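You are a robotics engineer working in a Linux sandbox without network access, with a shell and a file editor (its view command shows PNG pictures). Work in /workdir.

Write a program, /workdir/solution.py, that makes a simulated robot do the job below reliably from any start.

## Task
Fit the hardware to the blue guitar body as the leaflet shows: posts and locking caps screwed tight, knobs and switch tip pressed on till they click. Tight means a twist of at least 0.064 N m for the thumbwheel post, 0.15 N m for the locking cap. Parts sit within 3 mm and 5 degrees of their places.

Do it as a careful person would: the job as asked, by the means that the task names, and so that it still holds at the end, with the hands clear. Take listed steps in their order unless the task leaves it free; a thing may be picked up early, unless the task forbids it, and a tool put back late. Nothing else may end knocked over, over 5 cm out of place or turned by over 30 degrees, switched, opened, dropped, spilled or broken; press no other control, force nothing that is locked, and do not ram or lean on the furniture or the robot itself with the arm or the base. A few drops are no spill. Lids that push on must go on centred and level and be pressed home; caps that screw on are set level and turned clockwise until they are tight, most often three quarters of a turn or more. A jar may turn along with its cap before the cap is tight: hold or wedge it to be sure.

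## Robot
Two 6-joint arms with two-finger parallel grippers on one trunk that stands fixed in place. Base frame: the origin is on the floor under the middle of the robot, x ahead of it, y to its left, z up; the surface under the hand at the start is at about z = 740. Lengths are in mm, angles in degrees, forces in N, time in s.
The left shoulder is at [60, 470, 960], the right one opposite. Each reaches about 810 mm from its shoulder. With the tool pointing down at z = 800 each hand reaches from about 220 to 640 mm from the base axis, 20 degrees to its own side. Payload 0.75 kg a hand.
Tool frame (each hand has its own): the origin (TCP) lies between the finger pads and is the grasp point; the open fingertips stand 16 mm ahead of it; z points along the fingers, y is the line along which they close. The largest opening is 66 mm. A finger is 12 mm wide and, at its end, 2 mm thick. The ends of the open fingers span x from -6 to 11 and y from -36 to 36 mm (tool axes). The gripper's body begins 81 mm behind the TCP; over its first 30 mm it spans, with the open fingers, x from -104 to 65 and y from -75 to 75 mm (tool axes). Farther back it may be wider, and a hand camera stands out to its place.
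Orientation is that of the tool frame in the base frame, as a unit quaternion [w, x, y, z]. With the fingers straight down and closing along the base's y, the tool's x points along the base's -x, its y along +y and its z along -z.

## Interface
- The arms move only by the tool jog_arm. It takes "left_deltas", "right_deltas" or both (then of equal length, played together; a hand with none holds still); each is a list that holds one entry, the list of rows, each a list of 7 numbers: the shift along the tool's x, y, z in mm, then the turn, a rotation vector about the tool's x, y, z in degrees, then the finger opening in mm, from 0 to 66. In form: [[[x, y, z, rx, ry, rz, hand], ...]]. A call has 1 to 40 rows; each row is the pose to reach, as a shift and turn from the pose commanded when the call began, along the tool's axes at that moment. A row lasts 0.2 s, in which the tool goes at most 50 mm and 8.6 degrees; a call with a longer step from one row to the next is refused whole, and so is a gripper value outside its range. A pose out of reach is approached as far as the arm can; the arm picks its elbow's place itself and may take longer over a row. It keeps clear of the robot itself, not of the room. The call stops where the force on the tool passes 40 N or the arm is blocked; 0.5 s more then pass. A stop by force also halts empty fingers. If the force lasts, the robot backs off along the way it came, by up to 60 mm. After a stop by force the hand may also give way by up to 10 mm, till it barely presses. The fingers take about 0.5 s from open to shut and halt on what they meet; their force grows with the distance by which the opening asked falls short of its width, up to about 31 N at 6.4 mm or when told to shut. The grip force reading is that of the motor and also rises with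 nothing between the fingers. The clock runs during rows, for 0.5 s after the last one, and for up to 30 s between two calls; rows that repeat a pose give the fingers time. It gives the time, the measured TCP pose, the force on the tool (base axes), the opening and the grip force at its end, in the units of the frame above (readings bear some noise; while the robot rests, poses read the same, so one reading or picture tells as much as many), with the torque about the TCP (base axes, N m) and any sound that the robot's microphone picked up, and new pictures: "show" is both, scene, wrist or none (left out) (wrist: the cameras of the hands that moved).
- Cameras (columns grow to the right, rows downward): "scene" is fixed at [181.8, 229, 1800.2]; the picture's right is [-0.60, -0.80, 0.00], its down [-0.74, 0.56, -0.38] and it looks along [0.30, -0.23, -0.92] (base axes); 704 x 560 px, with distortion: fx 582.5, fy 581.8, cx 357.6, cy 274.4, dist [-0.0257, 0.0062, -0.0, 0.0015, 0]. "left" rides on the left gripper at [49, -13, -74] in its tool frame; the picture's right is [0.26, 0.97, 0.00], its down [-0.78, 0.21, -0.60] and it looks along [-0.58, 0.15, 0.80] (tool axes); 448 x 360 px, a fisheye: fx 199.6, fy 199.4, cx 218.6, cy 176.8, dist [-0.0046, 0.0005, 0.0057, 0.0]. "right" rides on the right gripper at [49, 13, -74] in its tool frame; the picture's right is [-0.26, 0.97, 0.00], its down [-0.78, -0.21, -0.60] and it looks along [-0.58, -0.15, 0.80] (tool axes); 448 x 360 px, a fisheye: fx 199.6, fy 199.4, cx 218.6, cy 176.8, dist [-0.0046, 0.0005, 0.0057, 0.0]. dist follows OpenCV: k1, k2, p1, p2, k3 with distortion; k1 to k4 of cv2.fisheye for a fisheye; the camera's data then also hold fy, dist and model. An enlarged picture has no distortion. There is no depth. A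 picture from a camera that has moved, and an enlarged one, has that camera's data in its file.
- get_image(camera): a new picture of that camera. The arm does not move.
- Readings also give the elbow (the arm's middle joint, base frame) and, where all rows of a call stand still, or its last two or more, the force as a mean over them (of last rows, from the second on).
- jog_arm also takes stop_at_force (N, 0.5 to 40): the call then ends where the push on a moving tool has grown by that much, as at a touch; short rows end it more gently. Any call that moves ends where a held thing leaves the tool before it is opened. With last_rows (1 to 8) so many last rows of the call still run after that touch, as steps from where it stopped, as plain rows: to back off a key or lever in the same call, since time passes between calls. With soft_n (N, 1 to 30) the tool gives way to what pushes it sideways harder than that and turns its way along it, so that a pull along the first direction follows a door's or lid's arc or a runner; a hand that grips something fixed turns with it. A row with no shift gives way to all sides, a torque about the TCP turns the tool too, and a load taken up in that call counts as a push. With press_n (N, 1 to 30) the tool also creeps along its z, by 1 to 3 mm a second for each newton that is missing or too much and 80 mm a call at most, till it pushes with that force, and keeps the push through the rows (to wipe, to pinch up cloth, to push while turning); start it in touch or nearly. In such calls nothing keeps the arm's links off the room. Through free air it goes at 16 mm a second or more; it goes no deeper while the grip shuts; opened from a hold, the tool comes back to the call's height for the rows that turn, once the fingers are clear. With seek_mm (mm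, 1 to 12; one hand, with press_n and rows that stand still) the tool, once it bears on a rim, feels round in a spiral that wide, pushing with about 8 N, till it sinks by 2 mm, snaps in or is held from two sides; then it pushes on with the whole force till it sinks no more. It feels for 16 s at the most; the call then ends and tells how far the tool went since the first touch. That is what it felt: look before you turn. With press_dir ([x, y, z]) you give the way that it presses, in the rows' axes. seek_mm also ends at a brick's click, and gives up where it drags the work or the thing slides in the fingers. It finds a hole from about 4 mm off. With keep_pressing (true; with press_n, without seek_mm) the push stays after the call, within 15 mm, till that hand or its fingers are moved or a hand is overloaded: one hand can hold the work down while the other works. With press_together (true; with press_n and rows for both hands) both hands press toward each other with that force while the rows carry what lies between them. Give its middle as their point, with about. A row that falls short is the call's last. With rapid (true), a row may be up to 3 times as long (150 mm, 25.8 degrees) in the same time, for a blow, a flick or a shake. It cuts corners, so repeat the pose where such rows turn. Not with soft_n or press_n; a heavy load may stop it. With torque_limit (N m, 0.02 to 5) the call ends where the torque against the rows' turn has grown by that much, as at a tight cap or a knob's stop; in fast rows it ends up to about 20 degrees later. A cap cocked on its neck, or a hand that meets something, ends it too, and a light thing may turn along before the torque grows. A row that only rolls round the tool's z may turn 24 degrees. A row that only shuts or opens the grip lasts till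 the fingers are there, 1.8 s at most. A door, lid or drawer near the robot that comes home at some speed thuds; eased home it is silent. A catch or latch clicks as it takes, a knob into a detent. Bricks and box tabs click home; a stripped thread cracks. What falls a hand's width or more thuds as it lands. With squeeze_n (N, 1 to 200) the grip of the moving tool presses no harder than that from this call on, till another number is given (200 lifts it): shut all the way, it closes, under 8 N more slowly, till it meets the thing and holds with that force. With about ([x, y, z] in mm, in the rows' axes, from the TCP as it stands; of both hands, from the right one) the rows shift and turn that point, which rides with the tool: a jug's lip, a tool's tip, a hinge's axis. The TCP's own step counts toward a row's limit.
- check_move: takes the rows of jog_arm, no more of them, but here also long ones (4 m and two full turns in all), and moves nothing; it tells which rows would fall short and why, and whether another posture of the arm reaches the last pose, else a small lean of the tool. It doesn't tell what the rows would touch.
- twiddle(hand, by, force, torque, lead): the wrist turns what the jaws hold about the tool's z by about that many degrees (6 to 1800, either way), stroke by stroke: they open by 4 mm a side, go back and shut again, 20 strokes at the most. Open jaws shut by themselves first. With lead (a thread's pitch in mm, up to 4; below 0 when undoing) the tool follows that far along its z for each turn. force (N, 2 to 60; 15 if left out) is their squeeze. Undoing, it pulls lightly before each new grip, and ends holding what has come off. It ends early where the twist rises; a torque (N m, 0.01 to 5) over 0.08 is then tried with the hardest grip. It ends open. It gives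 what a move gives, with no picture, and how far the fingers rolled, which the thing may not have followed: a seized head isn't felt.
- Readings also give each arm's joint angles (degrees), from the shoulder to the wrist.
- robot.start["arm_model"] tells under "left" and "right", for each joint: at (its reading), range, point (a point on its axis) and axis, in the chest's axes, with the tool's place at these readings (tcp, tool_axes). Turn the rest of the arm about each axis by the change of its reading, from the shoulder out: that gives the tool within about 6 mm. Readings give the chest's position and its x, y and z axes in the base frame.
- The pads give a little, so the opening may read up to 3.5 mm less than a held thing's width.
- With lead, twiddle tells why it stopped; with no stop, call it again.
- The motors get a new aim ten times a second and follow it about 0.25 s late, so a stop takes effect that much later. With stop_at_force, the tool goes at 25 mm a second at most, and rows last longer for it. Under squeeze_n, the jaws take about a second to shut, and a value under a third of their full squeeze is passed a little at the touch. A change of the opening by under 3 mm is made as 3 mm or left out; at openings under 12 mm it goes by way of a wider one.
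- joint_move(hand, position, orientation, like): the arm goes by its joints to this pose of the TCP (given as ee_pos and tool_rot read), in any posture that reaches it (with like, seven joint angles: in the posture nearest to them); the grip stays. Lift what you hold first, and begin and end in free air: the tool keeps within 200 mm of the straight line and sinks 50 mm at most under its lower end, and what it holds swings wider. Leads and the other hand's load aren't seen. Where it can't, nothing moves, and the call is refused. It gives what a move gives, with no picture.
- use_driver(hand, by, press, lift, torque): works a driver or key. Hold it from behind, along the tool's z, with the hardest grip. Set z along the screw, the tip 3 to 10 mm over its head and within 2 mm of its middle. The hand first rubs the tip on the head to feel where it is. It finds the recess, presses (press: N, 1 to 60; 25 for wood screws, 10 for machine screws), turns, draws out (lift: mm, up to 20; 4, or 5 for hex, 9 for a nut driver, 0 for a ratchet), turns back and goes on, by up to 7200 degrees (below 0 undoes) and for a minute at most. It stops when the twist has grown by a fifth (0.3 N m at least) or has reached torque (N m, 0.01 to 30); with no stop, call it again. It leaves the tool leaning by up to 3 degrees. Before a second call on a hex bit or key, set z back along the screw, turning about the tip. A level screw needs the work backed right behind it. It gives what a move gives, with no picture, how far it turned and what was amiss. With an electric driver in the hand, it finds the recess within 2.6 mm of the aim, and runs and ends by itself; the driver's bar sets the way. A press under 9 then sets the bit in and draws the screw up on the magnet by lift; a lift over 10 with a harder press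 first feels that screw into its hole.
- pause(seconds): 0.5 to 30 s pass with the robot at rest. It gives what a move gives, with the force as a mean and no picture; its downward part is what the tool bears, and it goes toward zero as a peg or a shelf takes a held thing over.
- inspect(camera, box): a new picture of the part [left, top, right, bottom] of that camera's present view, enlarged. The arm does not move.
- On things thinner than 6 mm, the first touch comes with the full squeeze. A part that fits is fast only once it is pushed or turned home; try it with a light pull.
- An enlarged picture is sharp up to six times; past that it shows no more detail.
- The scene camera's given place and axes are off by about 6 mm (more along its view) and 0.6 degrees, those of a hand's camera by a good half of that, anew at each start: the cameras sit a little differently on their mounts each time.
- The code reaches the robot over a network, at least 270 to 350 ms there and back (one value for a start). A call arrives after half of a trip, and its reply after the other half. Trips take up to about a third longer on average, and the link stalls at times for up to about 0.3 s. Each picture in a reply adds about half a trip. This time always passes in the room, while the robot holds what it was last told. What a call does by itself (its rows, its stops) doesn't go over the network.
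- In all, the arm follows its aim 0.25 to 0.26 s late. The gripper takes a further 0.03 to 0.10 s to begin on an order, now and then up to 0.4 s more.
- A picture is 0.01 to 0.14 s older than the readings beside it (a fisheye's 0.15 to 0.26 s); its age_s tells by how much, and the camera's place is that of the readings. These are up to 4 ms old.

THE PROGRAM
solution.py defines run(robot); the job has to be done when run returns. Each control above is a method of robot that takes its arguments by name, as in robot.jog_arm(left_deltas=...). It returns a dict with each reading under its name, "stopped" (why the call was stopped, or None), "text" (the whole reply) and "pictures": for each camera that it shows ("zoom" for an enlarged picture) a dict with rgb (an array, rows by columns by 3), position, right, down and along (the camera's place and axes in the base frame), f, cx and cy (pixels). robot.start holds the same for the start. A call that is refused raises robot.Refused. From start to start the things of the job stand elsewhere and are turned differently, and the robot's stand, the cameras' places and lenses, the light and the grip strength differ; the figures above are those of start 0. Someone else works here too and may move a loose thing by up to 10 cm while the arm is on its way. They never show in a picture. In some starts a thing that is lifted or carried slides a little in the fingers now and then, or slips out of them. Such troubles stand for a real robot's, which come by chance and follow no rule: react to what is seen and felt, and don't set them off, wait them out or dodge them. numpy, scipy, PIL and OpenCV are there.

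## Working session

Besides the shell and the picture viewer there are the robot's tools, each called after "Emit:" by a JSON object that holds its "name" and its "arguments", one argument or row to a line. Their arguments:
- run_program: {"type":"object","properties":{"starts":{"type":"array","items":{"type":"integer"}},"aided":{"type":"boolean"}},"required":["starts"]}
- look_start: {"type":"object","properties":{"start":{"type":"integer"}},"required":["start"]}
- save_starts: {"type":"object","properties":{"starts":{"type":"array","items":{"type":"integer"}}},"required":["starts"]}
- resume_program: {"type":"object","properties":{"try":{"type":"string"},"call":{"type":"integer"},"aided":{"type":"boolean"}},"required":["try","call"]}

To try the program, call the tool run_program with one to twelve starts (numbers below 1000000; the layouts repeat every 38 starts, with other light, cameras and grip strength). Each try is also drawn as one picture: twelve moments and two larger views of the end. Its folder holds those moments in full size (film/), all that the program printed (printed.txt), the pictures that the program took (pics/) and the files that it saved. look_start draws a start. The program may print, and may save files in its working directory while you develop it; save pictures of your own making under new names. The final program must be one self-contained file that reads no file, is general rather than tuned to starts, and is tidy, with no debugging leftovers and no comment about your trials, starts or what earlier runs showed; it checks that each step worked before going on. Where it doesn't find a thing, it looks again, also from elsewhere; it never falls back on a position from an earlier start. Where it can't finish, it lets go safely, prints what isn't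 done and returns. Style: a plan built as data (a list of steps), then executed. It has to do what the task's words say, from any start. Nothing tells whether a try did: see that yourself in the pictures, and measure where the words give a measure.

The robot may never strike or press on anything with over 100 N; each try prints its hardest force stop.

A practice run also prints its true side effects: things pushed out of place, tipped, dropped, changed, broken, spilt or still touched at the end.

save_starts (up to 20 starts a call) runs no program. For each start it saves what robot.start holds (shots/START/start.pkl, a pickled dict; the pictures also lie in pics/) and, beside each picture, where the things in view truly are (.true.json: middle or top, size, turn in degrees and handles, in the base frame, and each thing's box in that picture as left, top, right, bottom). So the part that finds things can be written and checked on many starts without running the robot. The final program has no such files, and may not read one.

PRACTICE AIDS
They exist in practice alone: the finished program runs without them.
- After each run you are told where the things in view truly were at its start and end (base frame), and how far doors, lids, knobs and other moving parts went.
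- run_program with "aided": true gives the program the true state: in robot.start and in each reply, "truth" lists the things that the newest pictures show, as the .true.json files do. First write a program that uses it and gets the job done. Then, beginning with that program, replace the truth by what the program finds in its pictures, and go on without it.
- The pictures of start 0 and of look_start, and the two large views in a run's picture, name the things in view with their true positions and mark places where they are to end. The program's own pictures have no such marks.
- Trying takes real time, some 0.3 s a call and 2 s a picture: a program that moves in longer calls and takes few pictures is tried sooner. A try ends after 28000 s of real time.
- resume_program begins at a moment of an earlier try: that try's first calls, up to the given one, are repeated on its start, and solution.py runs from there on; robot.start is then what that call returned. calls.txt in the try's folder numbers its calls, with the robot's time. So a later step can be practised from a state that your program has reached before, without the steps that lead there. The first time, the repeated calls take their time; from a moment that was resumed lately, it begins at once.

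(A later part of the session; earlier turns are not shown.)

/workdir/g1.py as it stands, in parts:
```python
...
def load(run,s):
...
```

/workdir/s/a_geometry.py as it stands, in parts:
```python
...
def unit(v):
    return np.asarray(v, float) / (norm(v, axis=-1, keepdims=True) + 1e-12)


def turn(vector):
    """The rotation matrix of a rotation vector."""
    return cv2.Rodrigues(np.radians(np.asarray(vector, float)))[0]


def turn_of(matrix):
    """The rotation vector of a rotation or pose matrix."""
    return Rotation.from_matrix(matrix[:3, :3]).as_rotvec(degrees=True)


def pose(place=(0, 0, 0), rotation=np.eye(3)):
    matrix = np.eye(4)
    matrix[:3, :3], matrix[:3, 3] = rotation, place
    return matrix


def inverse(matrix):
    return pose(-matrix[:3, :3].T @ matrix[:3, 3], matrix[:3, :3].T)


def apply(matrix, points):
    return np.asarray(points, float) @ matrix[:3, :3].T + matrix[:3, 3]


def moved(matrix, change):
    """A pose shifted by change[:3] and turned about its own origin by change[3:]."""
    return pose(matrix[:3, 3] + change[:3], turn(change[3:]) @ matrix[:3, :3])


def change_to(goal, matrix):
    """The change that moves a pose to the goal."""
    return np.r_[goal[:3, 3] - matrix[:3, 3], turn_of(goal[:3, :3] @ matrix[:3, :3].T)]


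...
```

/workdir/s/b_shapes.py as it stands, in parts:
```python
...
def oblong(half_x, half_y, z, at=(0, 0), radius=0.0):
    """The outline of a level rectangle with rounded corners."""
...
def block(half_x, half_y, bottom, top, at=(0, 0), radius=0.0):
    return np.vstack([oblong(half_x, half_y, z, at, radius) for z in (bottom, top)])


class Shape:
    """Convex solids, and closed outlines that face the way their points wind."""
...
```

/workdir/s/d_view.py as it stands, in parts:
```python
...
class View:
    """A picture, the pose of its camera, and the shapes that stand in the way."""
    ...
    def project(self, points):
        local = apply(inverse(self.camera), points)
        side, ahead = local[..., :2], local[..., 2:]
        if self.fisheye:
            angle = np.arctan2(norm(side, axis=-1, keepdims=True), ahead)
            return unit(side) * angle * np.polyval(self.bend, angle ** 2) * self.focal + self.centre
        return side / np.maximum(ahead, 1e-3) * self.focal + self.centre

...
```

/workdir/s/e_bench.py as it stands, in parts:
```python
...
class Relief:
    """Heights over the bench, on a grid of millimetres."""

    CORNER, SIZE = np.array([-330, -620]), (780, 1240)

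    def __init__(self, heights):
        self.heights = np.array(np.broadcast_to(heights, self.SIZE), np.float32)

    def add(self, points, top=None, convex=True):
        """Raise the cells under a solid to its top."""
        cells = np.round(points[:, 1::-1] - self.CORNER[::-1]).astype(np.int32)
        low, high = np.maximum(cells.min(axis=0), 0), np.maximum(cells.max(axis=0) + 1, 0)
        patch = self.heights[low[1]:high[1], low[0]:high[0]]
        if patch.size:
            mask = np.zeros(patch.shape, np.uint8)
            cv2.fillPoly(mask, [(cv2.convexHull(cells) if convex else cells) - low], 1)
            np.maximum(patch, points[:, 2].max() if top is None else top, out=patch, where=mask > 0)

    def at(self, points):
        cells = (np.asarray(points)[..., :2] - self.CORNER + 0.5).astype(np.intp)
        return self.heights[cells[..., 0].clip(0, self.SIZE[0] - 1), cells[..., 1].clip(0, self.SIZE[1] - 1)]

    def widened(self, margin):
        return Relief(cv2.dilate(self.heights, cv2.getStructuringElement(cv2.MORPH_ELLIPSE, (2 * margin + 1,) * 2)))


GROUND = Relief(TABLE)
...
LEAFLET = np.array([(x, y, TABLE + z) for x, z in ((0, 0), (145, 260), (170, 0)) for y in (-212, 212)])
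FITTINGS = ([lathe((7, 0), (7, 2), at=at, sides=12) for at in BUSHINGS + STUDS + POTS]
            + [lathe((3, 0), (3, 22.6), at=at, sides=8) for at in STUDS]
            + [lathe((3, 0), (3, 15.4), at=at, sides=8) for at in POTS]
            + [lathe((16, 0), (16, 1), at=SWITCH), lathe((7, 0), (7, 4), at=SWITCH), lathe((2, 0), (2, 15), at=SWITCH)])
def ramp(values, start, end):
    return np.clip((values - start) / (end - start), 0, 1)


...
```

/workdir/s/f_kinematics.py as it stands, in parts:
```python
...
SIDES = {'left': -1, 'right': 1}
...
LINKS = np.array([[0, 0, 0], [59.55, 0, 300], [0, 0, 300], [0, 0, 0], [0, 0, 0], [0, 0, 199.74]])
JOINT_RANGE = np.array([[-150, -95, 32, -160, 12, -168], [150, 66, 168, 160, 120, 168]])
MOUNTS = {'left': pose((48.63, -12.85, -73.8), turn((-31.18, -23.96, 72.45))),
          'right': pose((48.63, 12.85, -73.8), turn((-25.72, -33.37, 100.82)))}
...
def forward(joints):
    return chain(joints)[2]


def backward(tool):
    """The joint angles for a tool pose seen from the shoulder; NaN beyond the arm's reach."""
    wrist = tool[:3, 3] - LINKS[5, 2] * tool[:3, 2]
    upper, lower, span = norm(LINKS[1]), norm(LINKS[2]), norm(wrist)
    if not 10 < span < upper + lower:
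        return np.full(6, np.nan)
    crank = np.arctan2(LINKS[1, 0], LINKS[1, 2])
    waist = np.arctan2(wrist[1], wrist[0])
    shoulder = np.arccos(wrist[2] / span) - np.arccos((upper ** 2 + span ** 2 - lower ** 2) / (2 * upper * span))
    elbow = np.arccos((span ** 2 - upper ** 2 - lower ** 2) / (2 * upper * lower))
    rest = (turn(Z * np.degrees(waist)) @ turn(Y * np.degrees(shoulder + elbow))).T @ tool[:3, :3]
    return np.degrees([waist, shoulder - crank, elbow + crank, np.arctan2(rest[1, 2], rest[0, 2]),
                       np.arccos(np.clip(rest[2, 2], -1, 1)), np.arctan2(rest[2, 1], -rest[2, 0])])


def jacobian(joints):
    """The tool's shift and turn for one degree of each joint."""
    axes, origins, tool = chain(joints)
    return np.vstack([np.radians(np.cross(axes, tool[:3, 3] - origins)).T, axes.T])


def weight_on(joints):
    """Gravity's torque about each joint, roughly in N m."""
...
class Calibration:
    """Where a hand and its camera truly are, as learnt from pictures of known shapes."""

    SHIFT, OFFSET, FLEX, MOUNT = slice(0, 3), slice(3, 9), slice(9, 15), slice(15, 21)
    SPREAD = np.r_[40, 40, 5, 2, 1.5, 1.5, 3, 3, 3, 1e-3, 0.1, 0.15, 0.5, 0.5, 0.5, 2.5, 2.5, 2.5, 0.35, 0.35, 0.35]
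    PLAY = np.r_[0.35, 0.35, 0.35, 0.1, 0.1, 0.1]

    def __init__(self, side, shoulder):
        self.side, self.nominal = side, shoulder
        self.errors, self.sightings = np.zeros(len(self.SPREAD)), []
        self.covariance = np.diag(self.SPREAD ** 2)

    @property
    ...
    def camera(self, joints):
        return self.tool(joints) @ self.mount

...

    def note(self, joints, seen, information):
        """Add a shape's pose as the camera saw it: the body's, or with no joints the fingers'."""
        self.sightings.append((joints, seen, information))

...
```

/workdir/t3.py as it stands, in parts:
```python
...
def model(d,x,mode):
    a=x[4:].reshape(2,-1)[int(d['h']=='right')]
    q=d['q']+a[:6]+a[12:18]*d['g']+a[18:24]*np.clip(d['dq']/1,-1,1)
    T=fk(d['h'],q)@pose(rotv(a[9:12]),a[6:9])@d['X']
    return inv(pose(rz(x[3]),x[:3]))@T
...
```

```bash
cd /workdir; df -h . | tail -1; du -sh runs; ls runs/007_start2/pics | head -8; ls runs/007_start2/pics | wc -l; head -c 600 runs/007_start2/calls.txt; python - <<'E'
import pickle,numpy as np
for s in range(20):
    st=pickle.load(open(f'shots/{s}/start.pkl','rb')); print(s,st['chest position'],st['chest axes'][0],st['left_ee_pos'],st['right_ee_pos'],np.round(st['arm_model']['left'][0]['point'] if isinstance(st['arm_model']['left'],list) else 0,1))
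print(st['arm_model']['left']); print({k:v for k,v in st['pictures']['left'].items() if k!='rgb'})
E
```

```text
/dev/vda        252G  2.4G   79G   3% /
612M	runs
000_left.json
000_left.png
000_right.json
000_right.png
000_scene.json
000_scene.png
001_left.json
001_left.png
78
1 2.4 s jog_arm
2 3.0 s inspect
3 3.5 s inspect
4 5.2 s jog_arm
5 5.8 s inspect
6 6.3 s inspect
7 8.2 s jog_arm
8 8.8 s inspect
9 9.3 s inspect
10 11.0 s jog_arm
11 11.6 s inspect
12 12.1 s inspect
13 14.8 s jog_arm
14 17.4 s jog_arm
15 17.9 s inspect
16 19.8 s jog_arm
17 20.1 s inspect
18 23.5 s jog_arm
19 26.9 s jog_arm
20 34.0 s jog_arm
21 37.6 s jog_arm
22 43.0 s jog_arm
23 45.7 s jog_arm
24 48.9 s jog_arm
25 53.7 s jog_arm
26 55.9 s jog_arm
27 56.3 s inspect
28 58.3 s jog_arm
29 58.6 s inspect
30 62.1 s jog_arm
31 65.5 s jog_arm
32 72.7 s jog_arm
33 76.2 s jog_arm
34 81.6 s jog_arm
35 84.0 [0.0, -0.1, 960.1] [1.0, 0.0, 0.0] [345.5, 66.9, 973.8] [313.7, -162.8, 1102.7] 0
1 [0.2, 0.0, 960.0] [1.0, 0.0004, 0.0] [330.2, 124.4, 1014.9] [300.6, -184.7, 1092.2] 0
2 [0.1, 0.1, 959.9] [1.0, 0.0, 0.0] [283.3, 56.4, 1060.1] [370.0, -292.2, 1025.2] 0
3 [-0.0, 0.1, 960.0] [1.0, 0.0, 0.0] [350.0, 37.5, 974.0] [327.5, -314.0, 1004.5] 0
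4 [-0.0, 0.1, 959.8] [1.0, 0.0004, 0.0] [328.7, 129.9, 1000.3] [359.2, -212.5, 1026.7] 0
5 [-0.1, 0.1, 959.9] [1.0, 0.0004, 0.0] [337.2, 104.4, 1020.8] [268.0, -106.6, 1082.2] 0
6 [-0.2, -0.0, 960.0] [1.0, 0.0, 0.0] [351.5, -6.1, 973.0] [311.0, -329.2, 1052.2] 0
7 [-0.0, -0.2, 960.0] [1.0, 0.0, 0.0] [341.6, 87.6, 1027.8] [365.7, -200.7, 1017.2] 0
8 [0.2, 0.0, 960.1] [1.0, 0.0, 0.0] [348.2, 53.6, 996.8] [354.3, -343.6, 1032.1] 0
9 [0.1, -0.0, 960.1] [1.0, 0.0, 0.0] [345.4, 67.2, 974.2] [365.2, -264.5, 1021.2] 0
10 [0.1, 0.1, 960.0] [1.0, 0.0, 0.0] [348.3, 47.1, 973.4] [397.0, -297.7, 1000.6] 0
11 [-0.1, -0.2, 960.1] [1.0, 0.0004, 0.0] [323.9, 140.2, 1030.5] [361.3, -209.8, 1031.4] 0
12 [-0.0, -0.2, 960.0] [1.0, 0.0, 0.0] [344.3, 73.8, 1029.6] [422.6, -265.5, 1011.9] 0
13 [0.1, -0.1, 959.9] [1.0, 0.0, 0.0] [284.7, 46.7, 1051.6] [415.1, -379.1, 1075.1] 0
14 [0.1, 0.0, 960.1] [1.0, 0.0004, 0.0] [333.1, 116.5, 1034.3] [342.6, -238.2, 1052.6] 0
15 [0.0, -0.0, 960.2] [1.0, 0.0004, 0.0] [347.2, 59.0, 1008.2] [334.2, -250.4, 1082.6] 0
16 [0.1, -0.1, 960.1] [1.0, 0.0, 0.0] [262.6, 120.1, 1078.8] [328.0, -128.4, 995.7] 0
17 [0.2, -0.1, 960.0] [1.0, 0.0, 0.0] [345.7, 69.9, 1018.8] [373.1, -239.8, 995.7] 0
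18 [0.2, 0.1, 960.0] [1.0, 0.0004, 0.0] [389.8, 146.7, 975.0] [348.0, -230.3, 1056.5] 0
19 [0.0, 0.1, 959.9] [1.0, 0.0, 0.0] [342.8, 79.7, 974.8] [381.4, -239.0, 1008.6] 0
{'at': [54.03, 26.36, 0.01, 69.0, 0.13, 85.58, 53.72], 'range': [[-175.0, 175.0], [-104.0, 70.0], [0.0, 0.0], [2.0, 178.0], [-175.0, 175.0], [-105.0, 126.0], [-175.0, 175.0]], 'point': [[60.0, 470.0, -48.0], [60.0, 470.0, 0.0], [60.0, 470.0, 0.0], [169.6, 319.0, 242.4], [286.5, 157.9, 223.7], [345.0, 77.3, 214.4], [343.8, 78.5, 109.6]], 'axis': [[0.0, 0.0, -1.0], [0.8094, 0.5873, 0.0], [0.0, 0.0, 0.0], [0.8094, 0.5873, 0.0], [-0.5848, 0.8058, 0.0933], [0.8092, 0.5875, -0.0022], [0.0114, -0.0119, 0.9999]], 'slides': [False, False, False, False, False, False, False], 'tcp': [342.8, 79.7, 14.7], 'tool_axes': [[-0.9999, 0.0045, 0.0106], [0.0046, 0.9999, 0.0119], [-0.0106, 0.0119, -0.9999]]}
{'position': array([ 295.2,   66.1, 1048.6]), 'right': array([-0.2512,  0.9679,  0.0163]), 'down': array([0.7827, 0.1931, 0.5917]), 'along': array([ 0.5695,  0.1614, -0.806 ]), 'f': 199.6, 'cx': 218.6, 'cy': 176.8, 'fy': 199.4, 'dist': array([-0.0046,  0.0005,  0.0057,  0.    ]), 'model': 'fisheye', 'age_s': 0.204}
```

```bash
cd /workdir; python - <<'E'
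s=open('s/f_kinematics.py').read()
a=s.index('def backward'); b=s.index('def jacobian')
s=s[:a]+'''def span_of(tools):
    """How far the wrist is from the shoulder."""
    return norm(tools[..., :3, 3] - LINKS[5, 2] * tools[..., :3, 2], axis=-1)


def backward(tools):
    """The joint angles for tool poses seen from the shoulder; NaN beyond the arm's reach."""
    wrist = tools[..., :3, 3] - LINKS[5, 2] * tools[..., :3, 2]
    upper, lower, span = norm(LINKS[1]), norm(LINKS[2]), span_of(tools)
    span = np.where((span > 10) & (span < upper + lower), span, np.nan)
    crank = np.arctan2(LINKS[1, 0], LINKS[1, 2])
    waist = np.arctan2(wrist[..., 1], wrist[..., 0])
    shoulder = np.arccos(wrist[..., 2] / span) - np.arccos((upper ** 2 + span ** 2 - lower ** 2) / (2 * upper * span))
    elbow = np.arccos((span ** 2 - upper ** 2 - lower ** 2) / (2 * upper * lower))
    cos, sin, cos_pitch, sin_pitch = np.cos(waist), np.sin(waist), np.cos(shoulder + elbow), np.sin(shoulder + elbow)
    forearm = np.stack([cos * cos_pitch, sin * cos_pitch, -sin_pitch, -sin, cos, 0 * cos,
                        cos * sin_pitch, sin * sin_pitch, cos_pitch], axis=-1).reshape(*cos.shape, 3, 3)
    rest = np.moveaxis(forearm @ tools[..., :3, :3], (-2, -1), (0, 1))
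    return np.degrees(np.stack([waist, shoulder - crank, elbow + crank, np.arctan2(rest[1, 2], rest[0, 2]),
                                np.arccos(rest[2, 2].clip(-1, 1)), np.arctan2(rest[2, 1], -rest[2, 0])], axis=-1))


'''+s[b:]
s=s.replace("SPREAD = np.r_[40, 40, 5, 2, 1.5, 1.5, 3, 3, 3, 1e-3, 0.1, 0.15, 0.5, 0.5, 0.5, 2.5, 2.5, 2.5, 0.35, 0.35, 0.35]",
"SPREAD = np.r_[70, 70, 4, 2, 0.7, 0.8, 3, 3, 3, 1e-3, 0.05, 0.1, 0.3, 0.3, 0.3, 3.5, 3.5, 4, 0.3, 0.3, 0.3]")
s=s.replace('''    def note(self''','''    def strain(self, tools):
        """The rough joint readings for many tool poses, and how awkward each pose is; infinite out of reach."""
        tools = inverse(self.shoulder) @ tools
        joints, span = backward(tools) - self.errors[self.OFFSET], span_of(tools)
        room = np.minimum(joints - JOINT_RANGE[0], JOINT_RANGE[1] - joints).min(axis=-1)
        return joints, np.where((room > 0) & (span < LONGEST_SPAN), ramp(span, 560, 600) ** 2 + ramp(room, 15, 0), np.inf)

    def note(self''')
s=s.replace("MOUNTS = {","LONGEST_SPAN = 592\nMOUNTS = {").replace("[[-150, -95, 32, -160, 12, -168], [150, 66, 168, 160, 120, 168]]","[[-150, -95, 20, -160, 12, -168], [150, 66, 168, 160, 120, 168]]")
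open('s/f_kinematics.py','w').write(s)
s=open('s/e_bench.py').read()
s=s.replace("np.array([-330, -620]), (780, 1240)","np.array([-380, -620]), (860, 1240)")
open('s/e_bench.py','w').write(s)
E
cat > s/g_hand.py <<'E'


# ---------------------------------------------------------------------- hands

PINCH = np.array([3.4, 0.5, 16])         # the middle between the fingertips, in the tool's frame
FINGER_SECTIONS = np.array([(16, -1.8, 8.5, 0, 2), (-9, -9.2, 17.2, 1.7, 12.8), (-34, -19, 24.5, 3, 22),
                            (-75, -30, 30, 3, 45)])      # z, then the spans in x and y
FINGER = np.array([(x, y, z) for z in (16, 13, 10, 6, 1, -4, -10, -17, -25, -34, -50, -70)
                   for section in [[np.interp(-z, -FINGER_SECTIONS[:, 0], side) for side in FINGER_SECTIONS.T]]
                   for x in np.linspace(*section[1:3], 3 if z > 8 else 5) for y in section[3:]])
HOUSING = np.array([(x, y, z) for x in (-42, -6, 30) for y in range(-75, 76, 25) for z in (-72, -103)]
                   + [(x, y, z) for x, z in ((-70, -100), (-100, -92), (-118, -118), (-76, -140)) for y in (-21, 0, 21)]
                   + [(x, y, z) for x, z in ((47, -67), (63, -80), (60, -105)) for y in (-26, -9, 9, 26)]
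                   + [(x, y, z) for x in (-35, 35) for y in (-42, 42) for z in (-140, -185, -230)], float)


def finger_points(opening):
    """Points on both fingers, in the tool's frame."""
    return np.vstack([(FINGER + Y * opening / 2) * [1, side, 1] + Y * PINCH[1] for side in (1, -1)])


def gripper_shape(opening):
    points = finger_points(opening).reshape(2, -1, 3)
    return Shape([*points, block(45, 90, -110, -75, (-10, 0))], spacing=50)


def pointing(heading, lean):
    """A tool's turn: fingers down and their camera toward the heading's back, then leaned toward the heading."""
    return turn(Z * heading) @ turn(Y * (180 - lean))


def paced(waypoints, speed=1.0):
    """Joint angles a row apart along straight joint moves through the waypoints, eased in and out."""
    dense = np.vstack([waypoints[:1]] + [np.linspace(a, b, int(abs(b - a).max() / 3) + 2)[1:]
                                         for a, b in zip(waypoints, waypoints[1:])])
    tools = [forward(joints) for joints in dense]
    steps = [max(norm(change[:3]) / 42, norm(change[3:]) / 7.5, 1e-6) for change in map(change_to, tools[1:], tools)]
    progress = np.r_[0, np.cumsum(steps)] / speed
    count = int(progress[-1] + min(2.2, 0.9 + 3 * np.sqrt(progress[-1])))
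    pace = np.minimum(np.minimum(np.arange(count) + 1, np.arange(count, 0, -1)), 2.5) if count else np.ones(1)
    return np.array([np.interp(np.cumsum(pace) / pace.sum() * progress[-1], progress, angles) for angles in dense.T]).T


class Hand:
    """One arm with its gripper and camera. It leads each joint by that joint's sag and friction."""

    HOME = pose((250, 0, 60), pointing(0, 0))
    STIFFNESS = np.radians([43, 265, 227, 10.4, 37, 10.4])     # N m for a degree

    def __init__(self, robot, side):
        sign = SIDES[side]
        self.robot, self.side, self.fold = robot, side, np.array([sign, 1, 1, sign, 1, sign])
        self.base = np.array([60, -470 * sign, 960])
        self.model = Calibration(side, pose(self.base - (490, -70, 793)))
        self.lead = np.array([[0, 0, -0.1, 0, -0.1, 0], [0.1, 0.8, 0.38, 0.16, 0.16, 0.16]]).T     # sag, friction
        self.doubt = np.array([np.diag([0.2, 0.3 * friction]) ** 2 for friction in self.lead[:, 1]])
        self.opening, self.tint, self.lens_shifts = 66.0, 0.0, []
        self.lens = View(robot.start['pictures'][side], np.eye(4))
        self.read(robot.start)
        self.aim = None

    def read(self, reply):
        """Take in a reply's readings. The joint angles are rounded, so the tool's pose refines them."""
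        self.reply = reply
        joints = np.array(reply[f'{self.side}_joint angles'])[[0, 1, 3, 4, 5, 6]] * self.fold
        tool = pose(reply[f'{self.side}_ee_pos'] - self.base,
                    Rotation.from_quat(np.roll(reply[f'{self.side}_tool_rot'], -1)).as_matrix())
        self.joints = joints + np.linalg.lstsq(np.vstack([jacobian(joints), 1.4 * np.eye(6)]),
                                               np.r_[change_to(tool, forward(joints)), np.zeros(6)], rcond=None)[0]
        self.width = reply[f'{self.side}_grip_width']
        if self.side in reply.get('pictures', {}):
            read_camera = self.camera_in(reply['pictures'][self.side]) @ inverse(MOUNTS[self.side])
            self.lens_shifts.append(read_camera[:3, 3] - forward(self.joints)[:3, 3])

    @property
    def tool(self):
        return self.model.tool(self.joints)

    def camera_in(self, picture):
        u, _, vt = np.linalg.svd(np.array([picture['right'], picture['down'], picture['along']]).T)
        return pose(picture['position'] - self.base, u @ vt)

    def view_of(self, picture, screens):
        """A view from this hand's camera; the picture's data also tell where the arm was."""
        read_tool = pose(-np.median(self.lens_shifts, axis=0)) @ self.camera_in(picture) @ inverse(MOUNTS[self.side])
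        self.joints = backward(read_tool)
        fingers = gripper_shape(self.width), self.tool, 0.5 if self.opening < self.width else 2
        view = View(picture, self.model.camera(self.joints), [fingers, *screens], self.tint)
        view.joints = self.joints
        return view

    def zoom(self, points, screens=()):
        """An enlarged view that takes in the points."""
        self.lens.camera = self.model.camera(self.joints)
        pixels = self.lens.project(points)
        half = np.clip(np.ptp(pixels, axis=0).max() / 2, 30, 150)
        middle = np.clip((pixels.min(axis=0) + pixels.max(axis=0)) / 2, half, self.lens.size - half)
        box = [int(round(value)) for value in (*(middle - half), *(middle + half))]
        return self.view_of(self.robot.inspect(camera=self.side, box=box)['pictures']['zoom'], screens)

    def resume(self):
        """Tell the arm its pose outright, since rows count from the pose that it was last told."""
        self.aim = self.joints + self.offset(self.joints, 0)
        tool = forward(self.aim)
        self.read(self.robot.joint_move(
            hand=self.side, position=(tool[:3, 3] + self.base).tolist(),
            orientation=np.roll(Rotation.from_matrix(tool[:3, :3]).as_quat(), 1).tolist()))

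    def offset(self, joints, sense):
        """How far the aim has to lead the joints while they move in the given senses."""
        return self.lead[:, 0] - Y[[0, 1, 0, 0, 0, 0]] * 0.15 * (weight_on(joints)[1] - 6.5) + sense * self.lead[:, 1]

    def send(self, aims, opening=None, **options):
        """Give the motors a row for each aim. Tells whether the rows ran to their end."""
        self.opening = self.opening if opening is None else float(np.clip(opening, 0, 66))
        tools = [forward(self.aim)]
        for last, aim in zip([self.aim, *aims], aims):
            change = change_to(forward(aim), tools[-1])
            count = int(max(norm(change[:3]) / 48, norm(change[3:]) / 8.3)) + 1
            tools += [forward(between) for between in np.linspace(last, aim, count + 1)[1:]]
        for first in range(0, len(tools) - 1, 40):
            steps = inverse(tools[first]) @ np.array(tools[first + 1:first + 41])
            rows = [[*step[:3, 3].tolist(), *turn_of(step).tolist(), self.opening] for step in steps]
            extra = options if first + 41 >= len(tools) else {}
            self.read(self.robot.jog_arm(**{f'{self.side}_deltas': [rows]}, **extra))
            if self.reply['stopped']:
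                self.resume()
                return False
        self.aim = aims[-1]
        return True

    def move(self, *waypoints, speed=1.0, free=True, **options):
        """Go through joint waypoints. What a move in free air falls short by teaches the lead."""
        if self.aim is None:
            self.resume()
        start, goal = self.joints, waypoints[-1]
        path, aims, sense = paced(np.array([start, *waypoints]), speed), [], np.zeros(6)
        marks = start
        for joints in path:
            moving = abs(joints - marks) > 0.02
            sense, marks = np.where(moving, np.sign(joints - marks), sense), np.where(moving, joints, marks)
            aims.append(joints + self.offset(joints, sense))
        aims += aims[-1:] * 2 + [goal + self.offset(goal, 0)]
        completed = self.send(aims, **options)
        if completed and free:
            self.learn(goal - self.joints, sense, goal - start)
        return completed

    def learn(self, shortfall, sense, travel):
        for joint in np.flatnonzero(sense):
            doubt, part = self.doubt[joint], np.array([1, sense[joint]])
            doubt += np.diag([0.02 + 0.002 * abs(travel[joint]), 0.003 + 0.0005 * abs(travel[joint])]) ** 2
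            gain = doubt @ part / (part @ doubt @ part + 0.06 ** 2)
            self.lead[joint] += gain * np.clip(shortfall[joint], -0.6, 0.6)
            doubt -= np.outer(gain, part @ doubt)

    def grip(self, opening, **options):
        """Open or shut the fingers where they are."""
        return self.send([self.aim], opening, **options)

    def line_to(self, tool, step=12):
        """The joint waypoints of a straight move."""
        start = self.tool
        change = change_to(tool, start)
        count = int(norm(change[:3]) / step) + 1
        return [self.within_reach(moved(start, change * (k + 1) / count)) for k in range(count)]

    def within_reach(self, tool):
        """The joints for a tool pose, drawn in toward the shoulder if the arm is too short for it."""
        for _ in range(100):
            if span_of(inverse(self.model.shoulder) @ tool) < LONGEST_SPAN + 6:
                break
            tool = pose(2 * unit(self.model.shoulder[:3, 3] - apply(tool, -LINKS[5])) * [1, 1, 0]) @ tool
        return self.model.joints(tool)

    def settle(self, tool, point=PINCH, within=(0.5, 0.5, 0.8), tries=4):
        """Bring a point of the tool's frame to where it is at a tool pose. The wrist makes up the last bit."""
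        for _ in range(tries):
            error = apply(tool, point) - apply(self.tool, point)
            turned = change_to(tool, self.tool)[3:]
            if (abs(error) < within).all() and norm(turned) < 1.2:
                return True
            rates = jacobian(self.joints)
            rates[:3] += np.radians(np.cross(rates[3:].T, self.tool[:3, :3] @ point)).T
            weights = np.r_[1 / np.array(within), 1.2, 1.2, 1.2]
            for joints in ([3, 4, 5], [1, 3, 4, 5], [0, 3, 4, 5], [0, 1, 3, 4, 5], range(6)):
                step = np.zeros(6)
                step[joints] = np.linalg.lstsq(rates[:, joints] * weights[:, None], np.r_[error, turned] * weights, rcond=None)[0]
                if (abs(np.r_[error, turned] - rates @ step) * weights < 0.7).all():
                    break
            self.move(self.joints + step)
        return False
E
cat > s/h_bench.py <<'E'


class Bench:
    """What is known of the things on the bench."""

    def __init__(self):
        self.loose, self.fitted = [], []
        self.leaflet, self.leaflet_width = pose((190, 0, 0)), 1.8
        self.platform = -240

    @property
    def screens(self):
        return [(LEAFLET_SHAPE, self.leaflet, 8)]

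    def solids(self, without=()):
        return FITTINGS + [apply(part.pose, piece) for part in self.loose + self.fitted
                           if not any(part is other for other in without) for piece in part.kind.pieces]

    def obstacles(self, without=()):
        relief = Relief(GROUND.heights)
        for solid in self.solids(without):
            relief.add(solid)
        for back in range(-4, 145, 4):
            half = 212 * self.leaflet_width + 6
            relief.add(apply(self.leaflet, oblong(90, half, TABLE + 1.8 * (back + 8), (back + 90, 0))))
        relief.add(oblong(200, 700, 45, (self.platform - 200, 0)))
        return Obstacles(relief)


class Obstacles:
    """Tells how much room a gripper has."""

    def __init__(self, relief):
        self.relief, self.near, self.wary, self.wide = relief, *(relief.widened(margin) for margin in (1, 3, 9))

    def clearance(self, relief, tools, points):
        points = np.swapaxes(tools[..., :3, :3].astype(np.float32) @ points.T.astype(np.float32)
                             + tools[..., :3, 3:].astype(np.float32), -1, -2)
        return (points[..., 2] - relief.at(points)).min(axis=-1)

    def tightness(self, tools, opening):
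        """How tight it is around the gripper at each pose; infinite if it touches something."""
        fingers = finger_points(opening)
        least = np.minimum(self.clearance(self.near, tools, fingers), self.clearance(self.wide, tools, HOUSING) - 3)
        return np.where(least > 0.4, 0.6 * ramp(least, 2, 0.4) + (self.clearance(self.wary, tools, fingers) < 0), np.inf)

    def passable(self, tools, opening, load=np.zeros((0, 3))):
        return self.clearance(self.wide, tools, np.vstack([finger_points(opening)[::2], HOUSING, load])) > 12

    def in_sight(self, eyes, point):
        """Whether nothing rises into the lines from a point to the eyes."""
        lines = point + unit(eyes - point)[..., None, :] * np.geomspace(22, 250, 24)[:, None]
        return (lines[..., 2] > self.wary.at(lines)).all(axis=-1)
E
python - <<'E'
s=open('/workdir/s/e_bench.py').read()
s=s.replace("FITTINGS = ","LEAFLET_SHAPE = Shape([LEAFLET], spacing=100)\nFITTINGS = ")
open('/workdir/s/e_bench.py','w').write(s)
E
cat g5.py
```

```text
from g1 import *
ALL=pickle.load(open('all.pkl','rb'))
def build(p,w):
    out=[]
    for s,(a0,a1,yi,b0,b1,yb,t,c1,yo,d1) in zip((1,-1),np.reshape(p,(2,-1))):
        zt=16
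        P=np.array([(a0,yi,zt),(a1,yi,zt),(b0,yb,-9),(b1,yb,-9),(a0+.5,t,zt),(c1,t,zt),(b0,yo,-9),(d1,yo,-9)]); out.append((P+[0,w/2,0])*[1,s,1])
    S=Shape(out,spacing=1.5)
    keep=S.points[:,2]>-8.5
    for a in ('points','steps','left','right','sharp'): setattr(S,a,getattr(S,a)[keep])
    return S
p0=np.array([-1.76,8.51,-0.1,-8.86,16.74,1.55,1.9,7.98,12.13,12.89]*2)
G=[]
for run,s,h,c,used,fing in ALL:
    if fing:
        vs=[(View(d['p'],c.mount),round(d['w'],1)) for d in fing]
        cov=np.diag([.1,.1,.5,.15,.15,.4])**2; cov[:3,:3]+=c.covariance[15:18,15:18]
        E=pose((0,0,-1.27)); T=fit([v for v,w in vs[1:]],build(p0,vs[1][1]),E,cov*4,20).pose
        G.append(dict(views=vs,pose=T,exp=E,cov=cov))
p=tune(build,p0,3,G,(10,8,6,4,3,3,3))
print(p.reshape(2,-1))
A=np.array([change_to(g['pose'],np.eye(4)) for g in G]); print(A[::2].mean(0),A[::2].std(0),A[1::2].mean(0),A[1::2].std(0))
```

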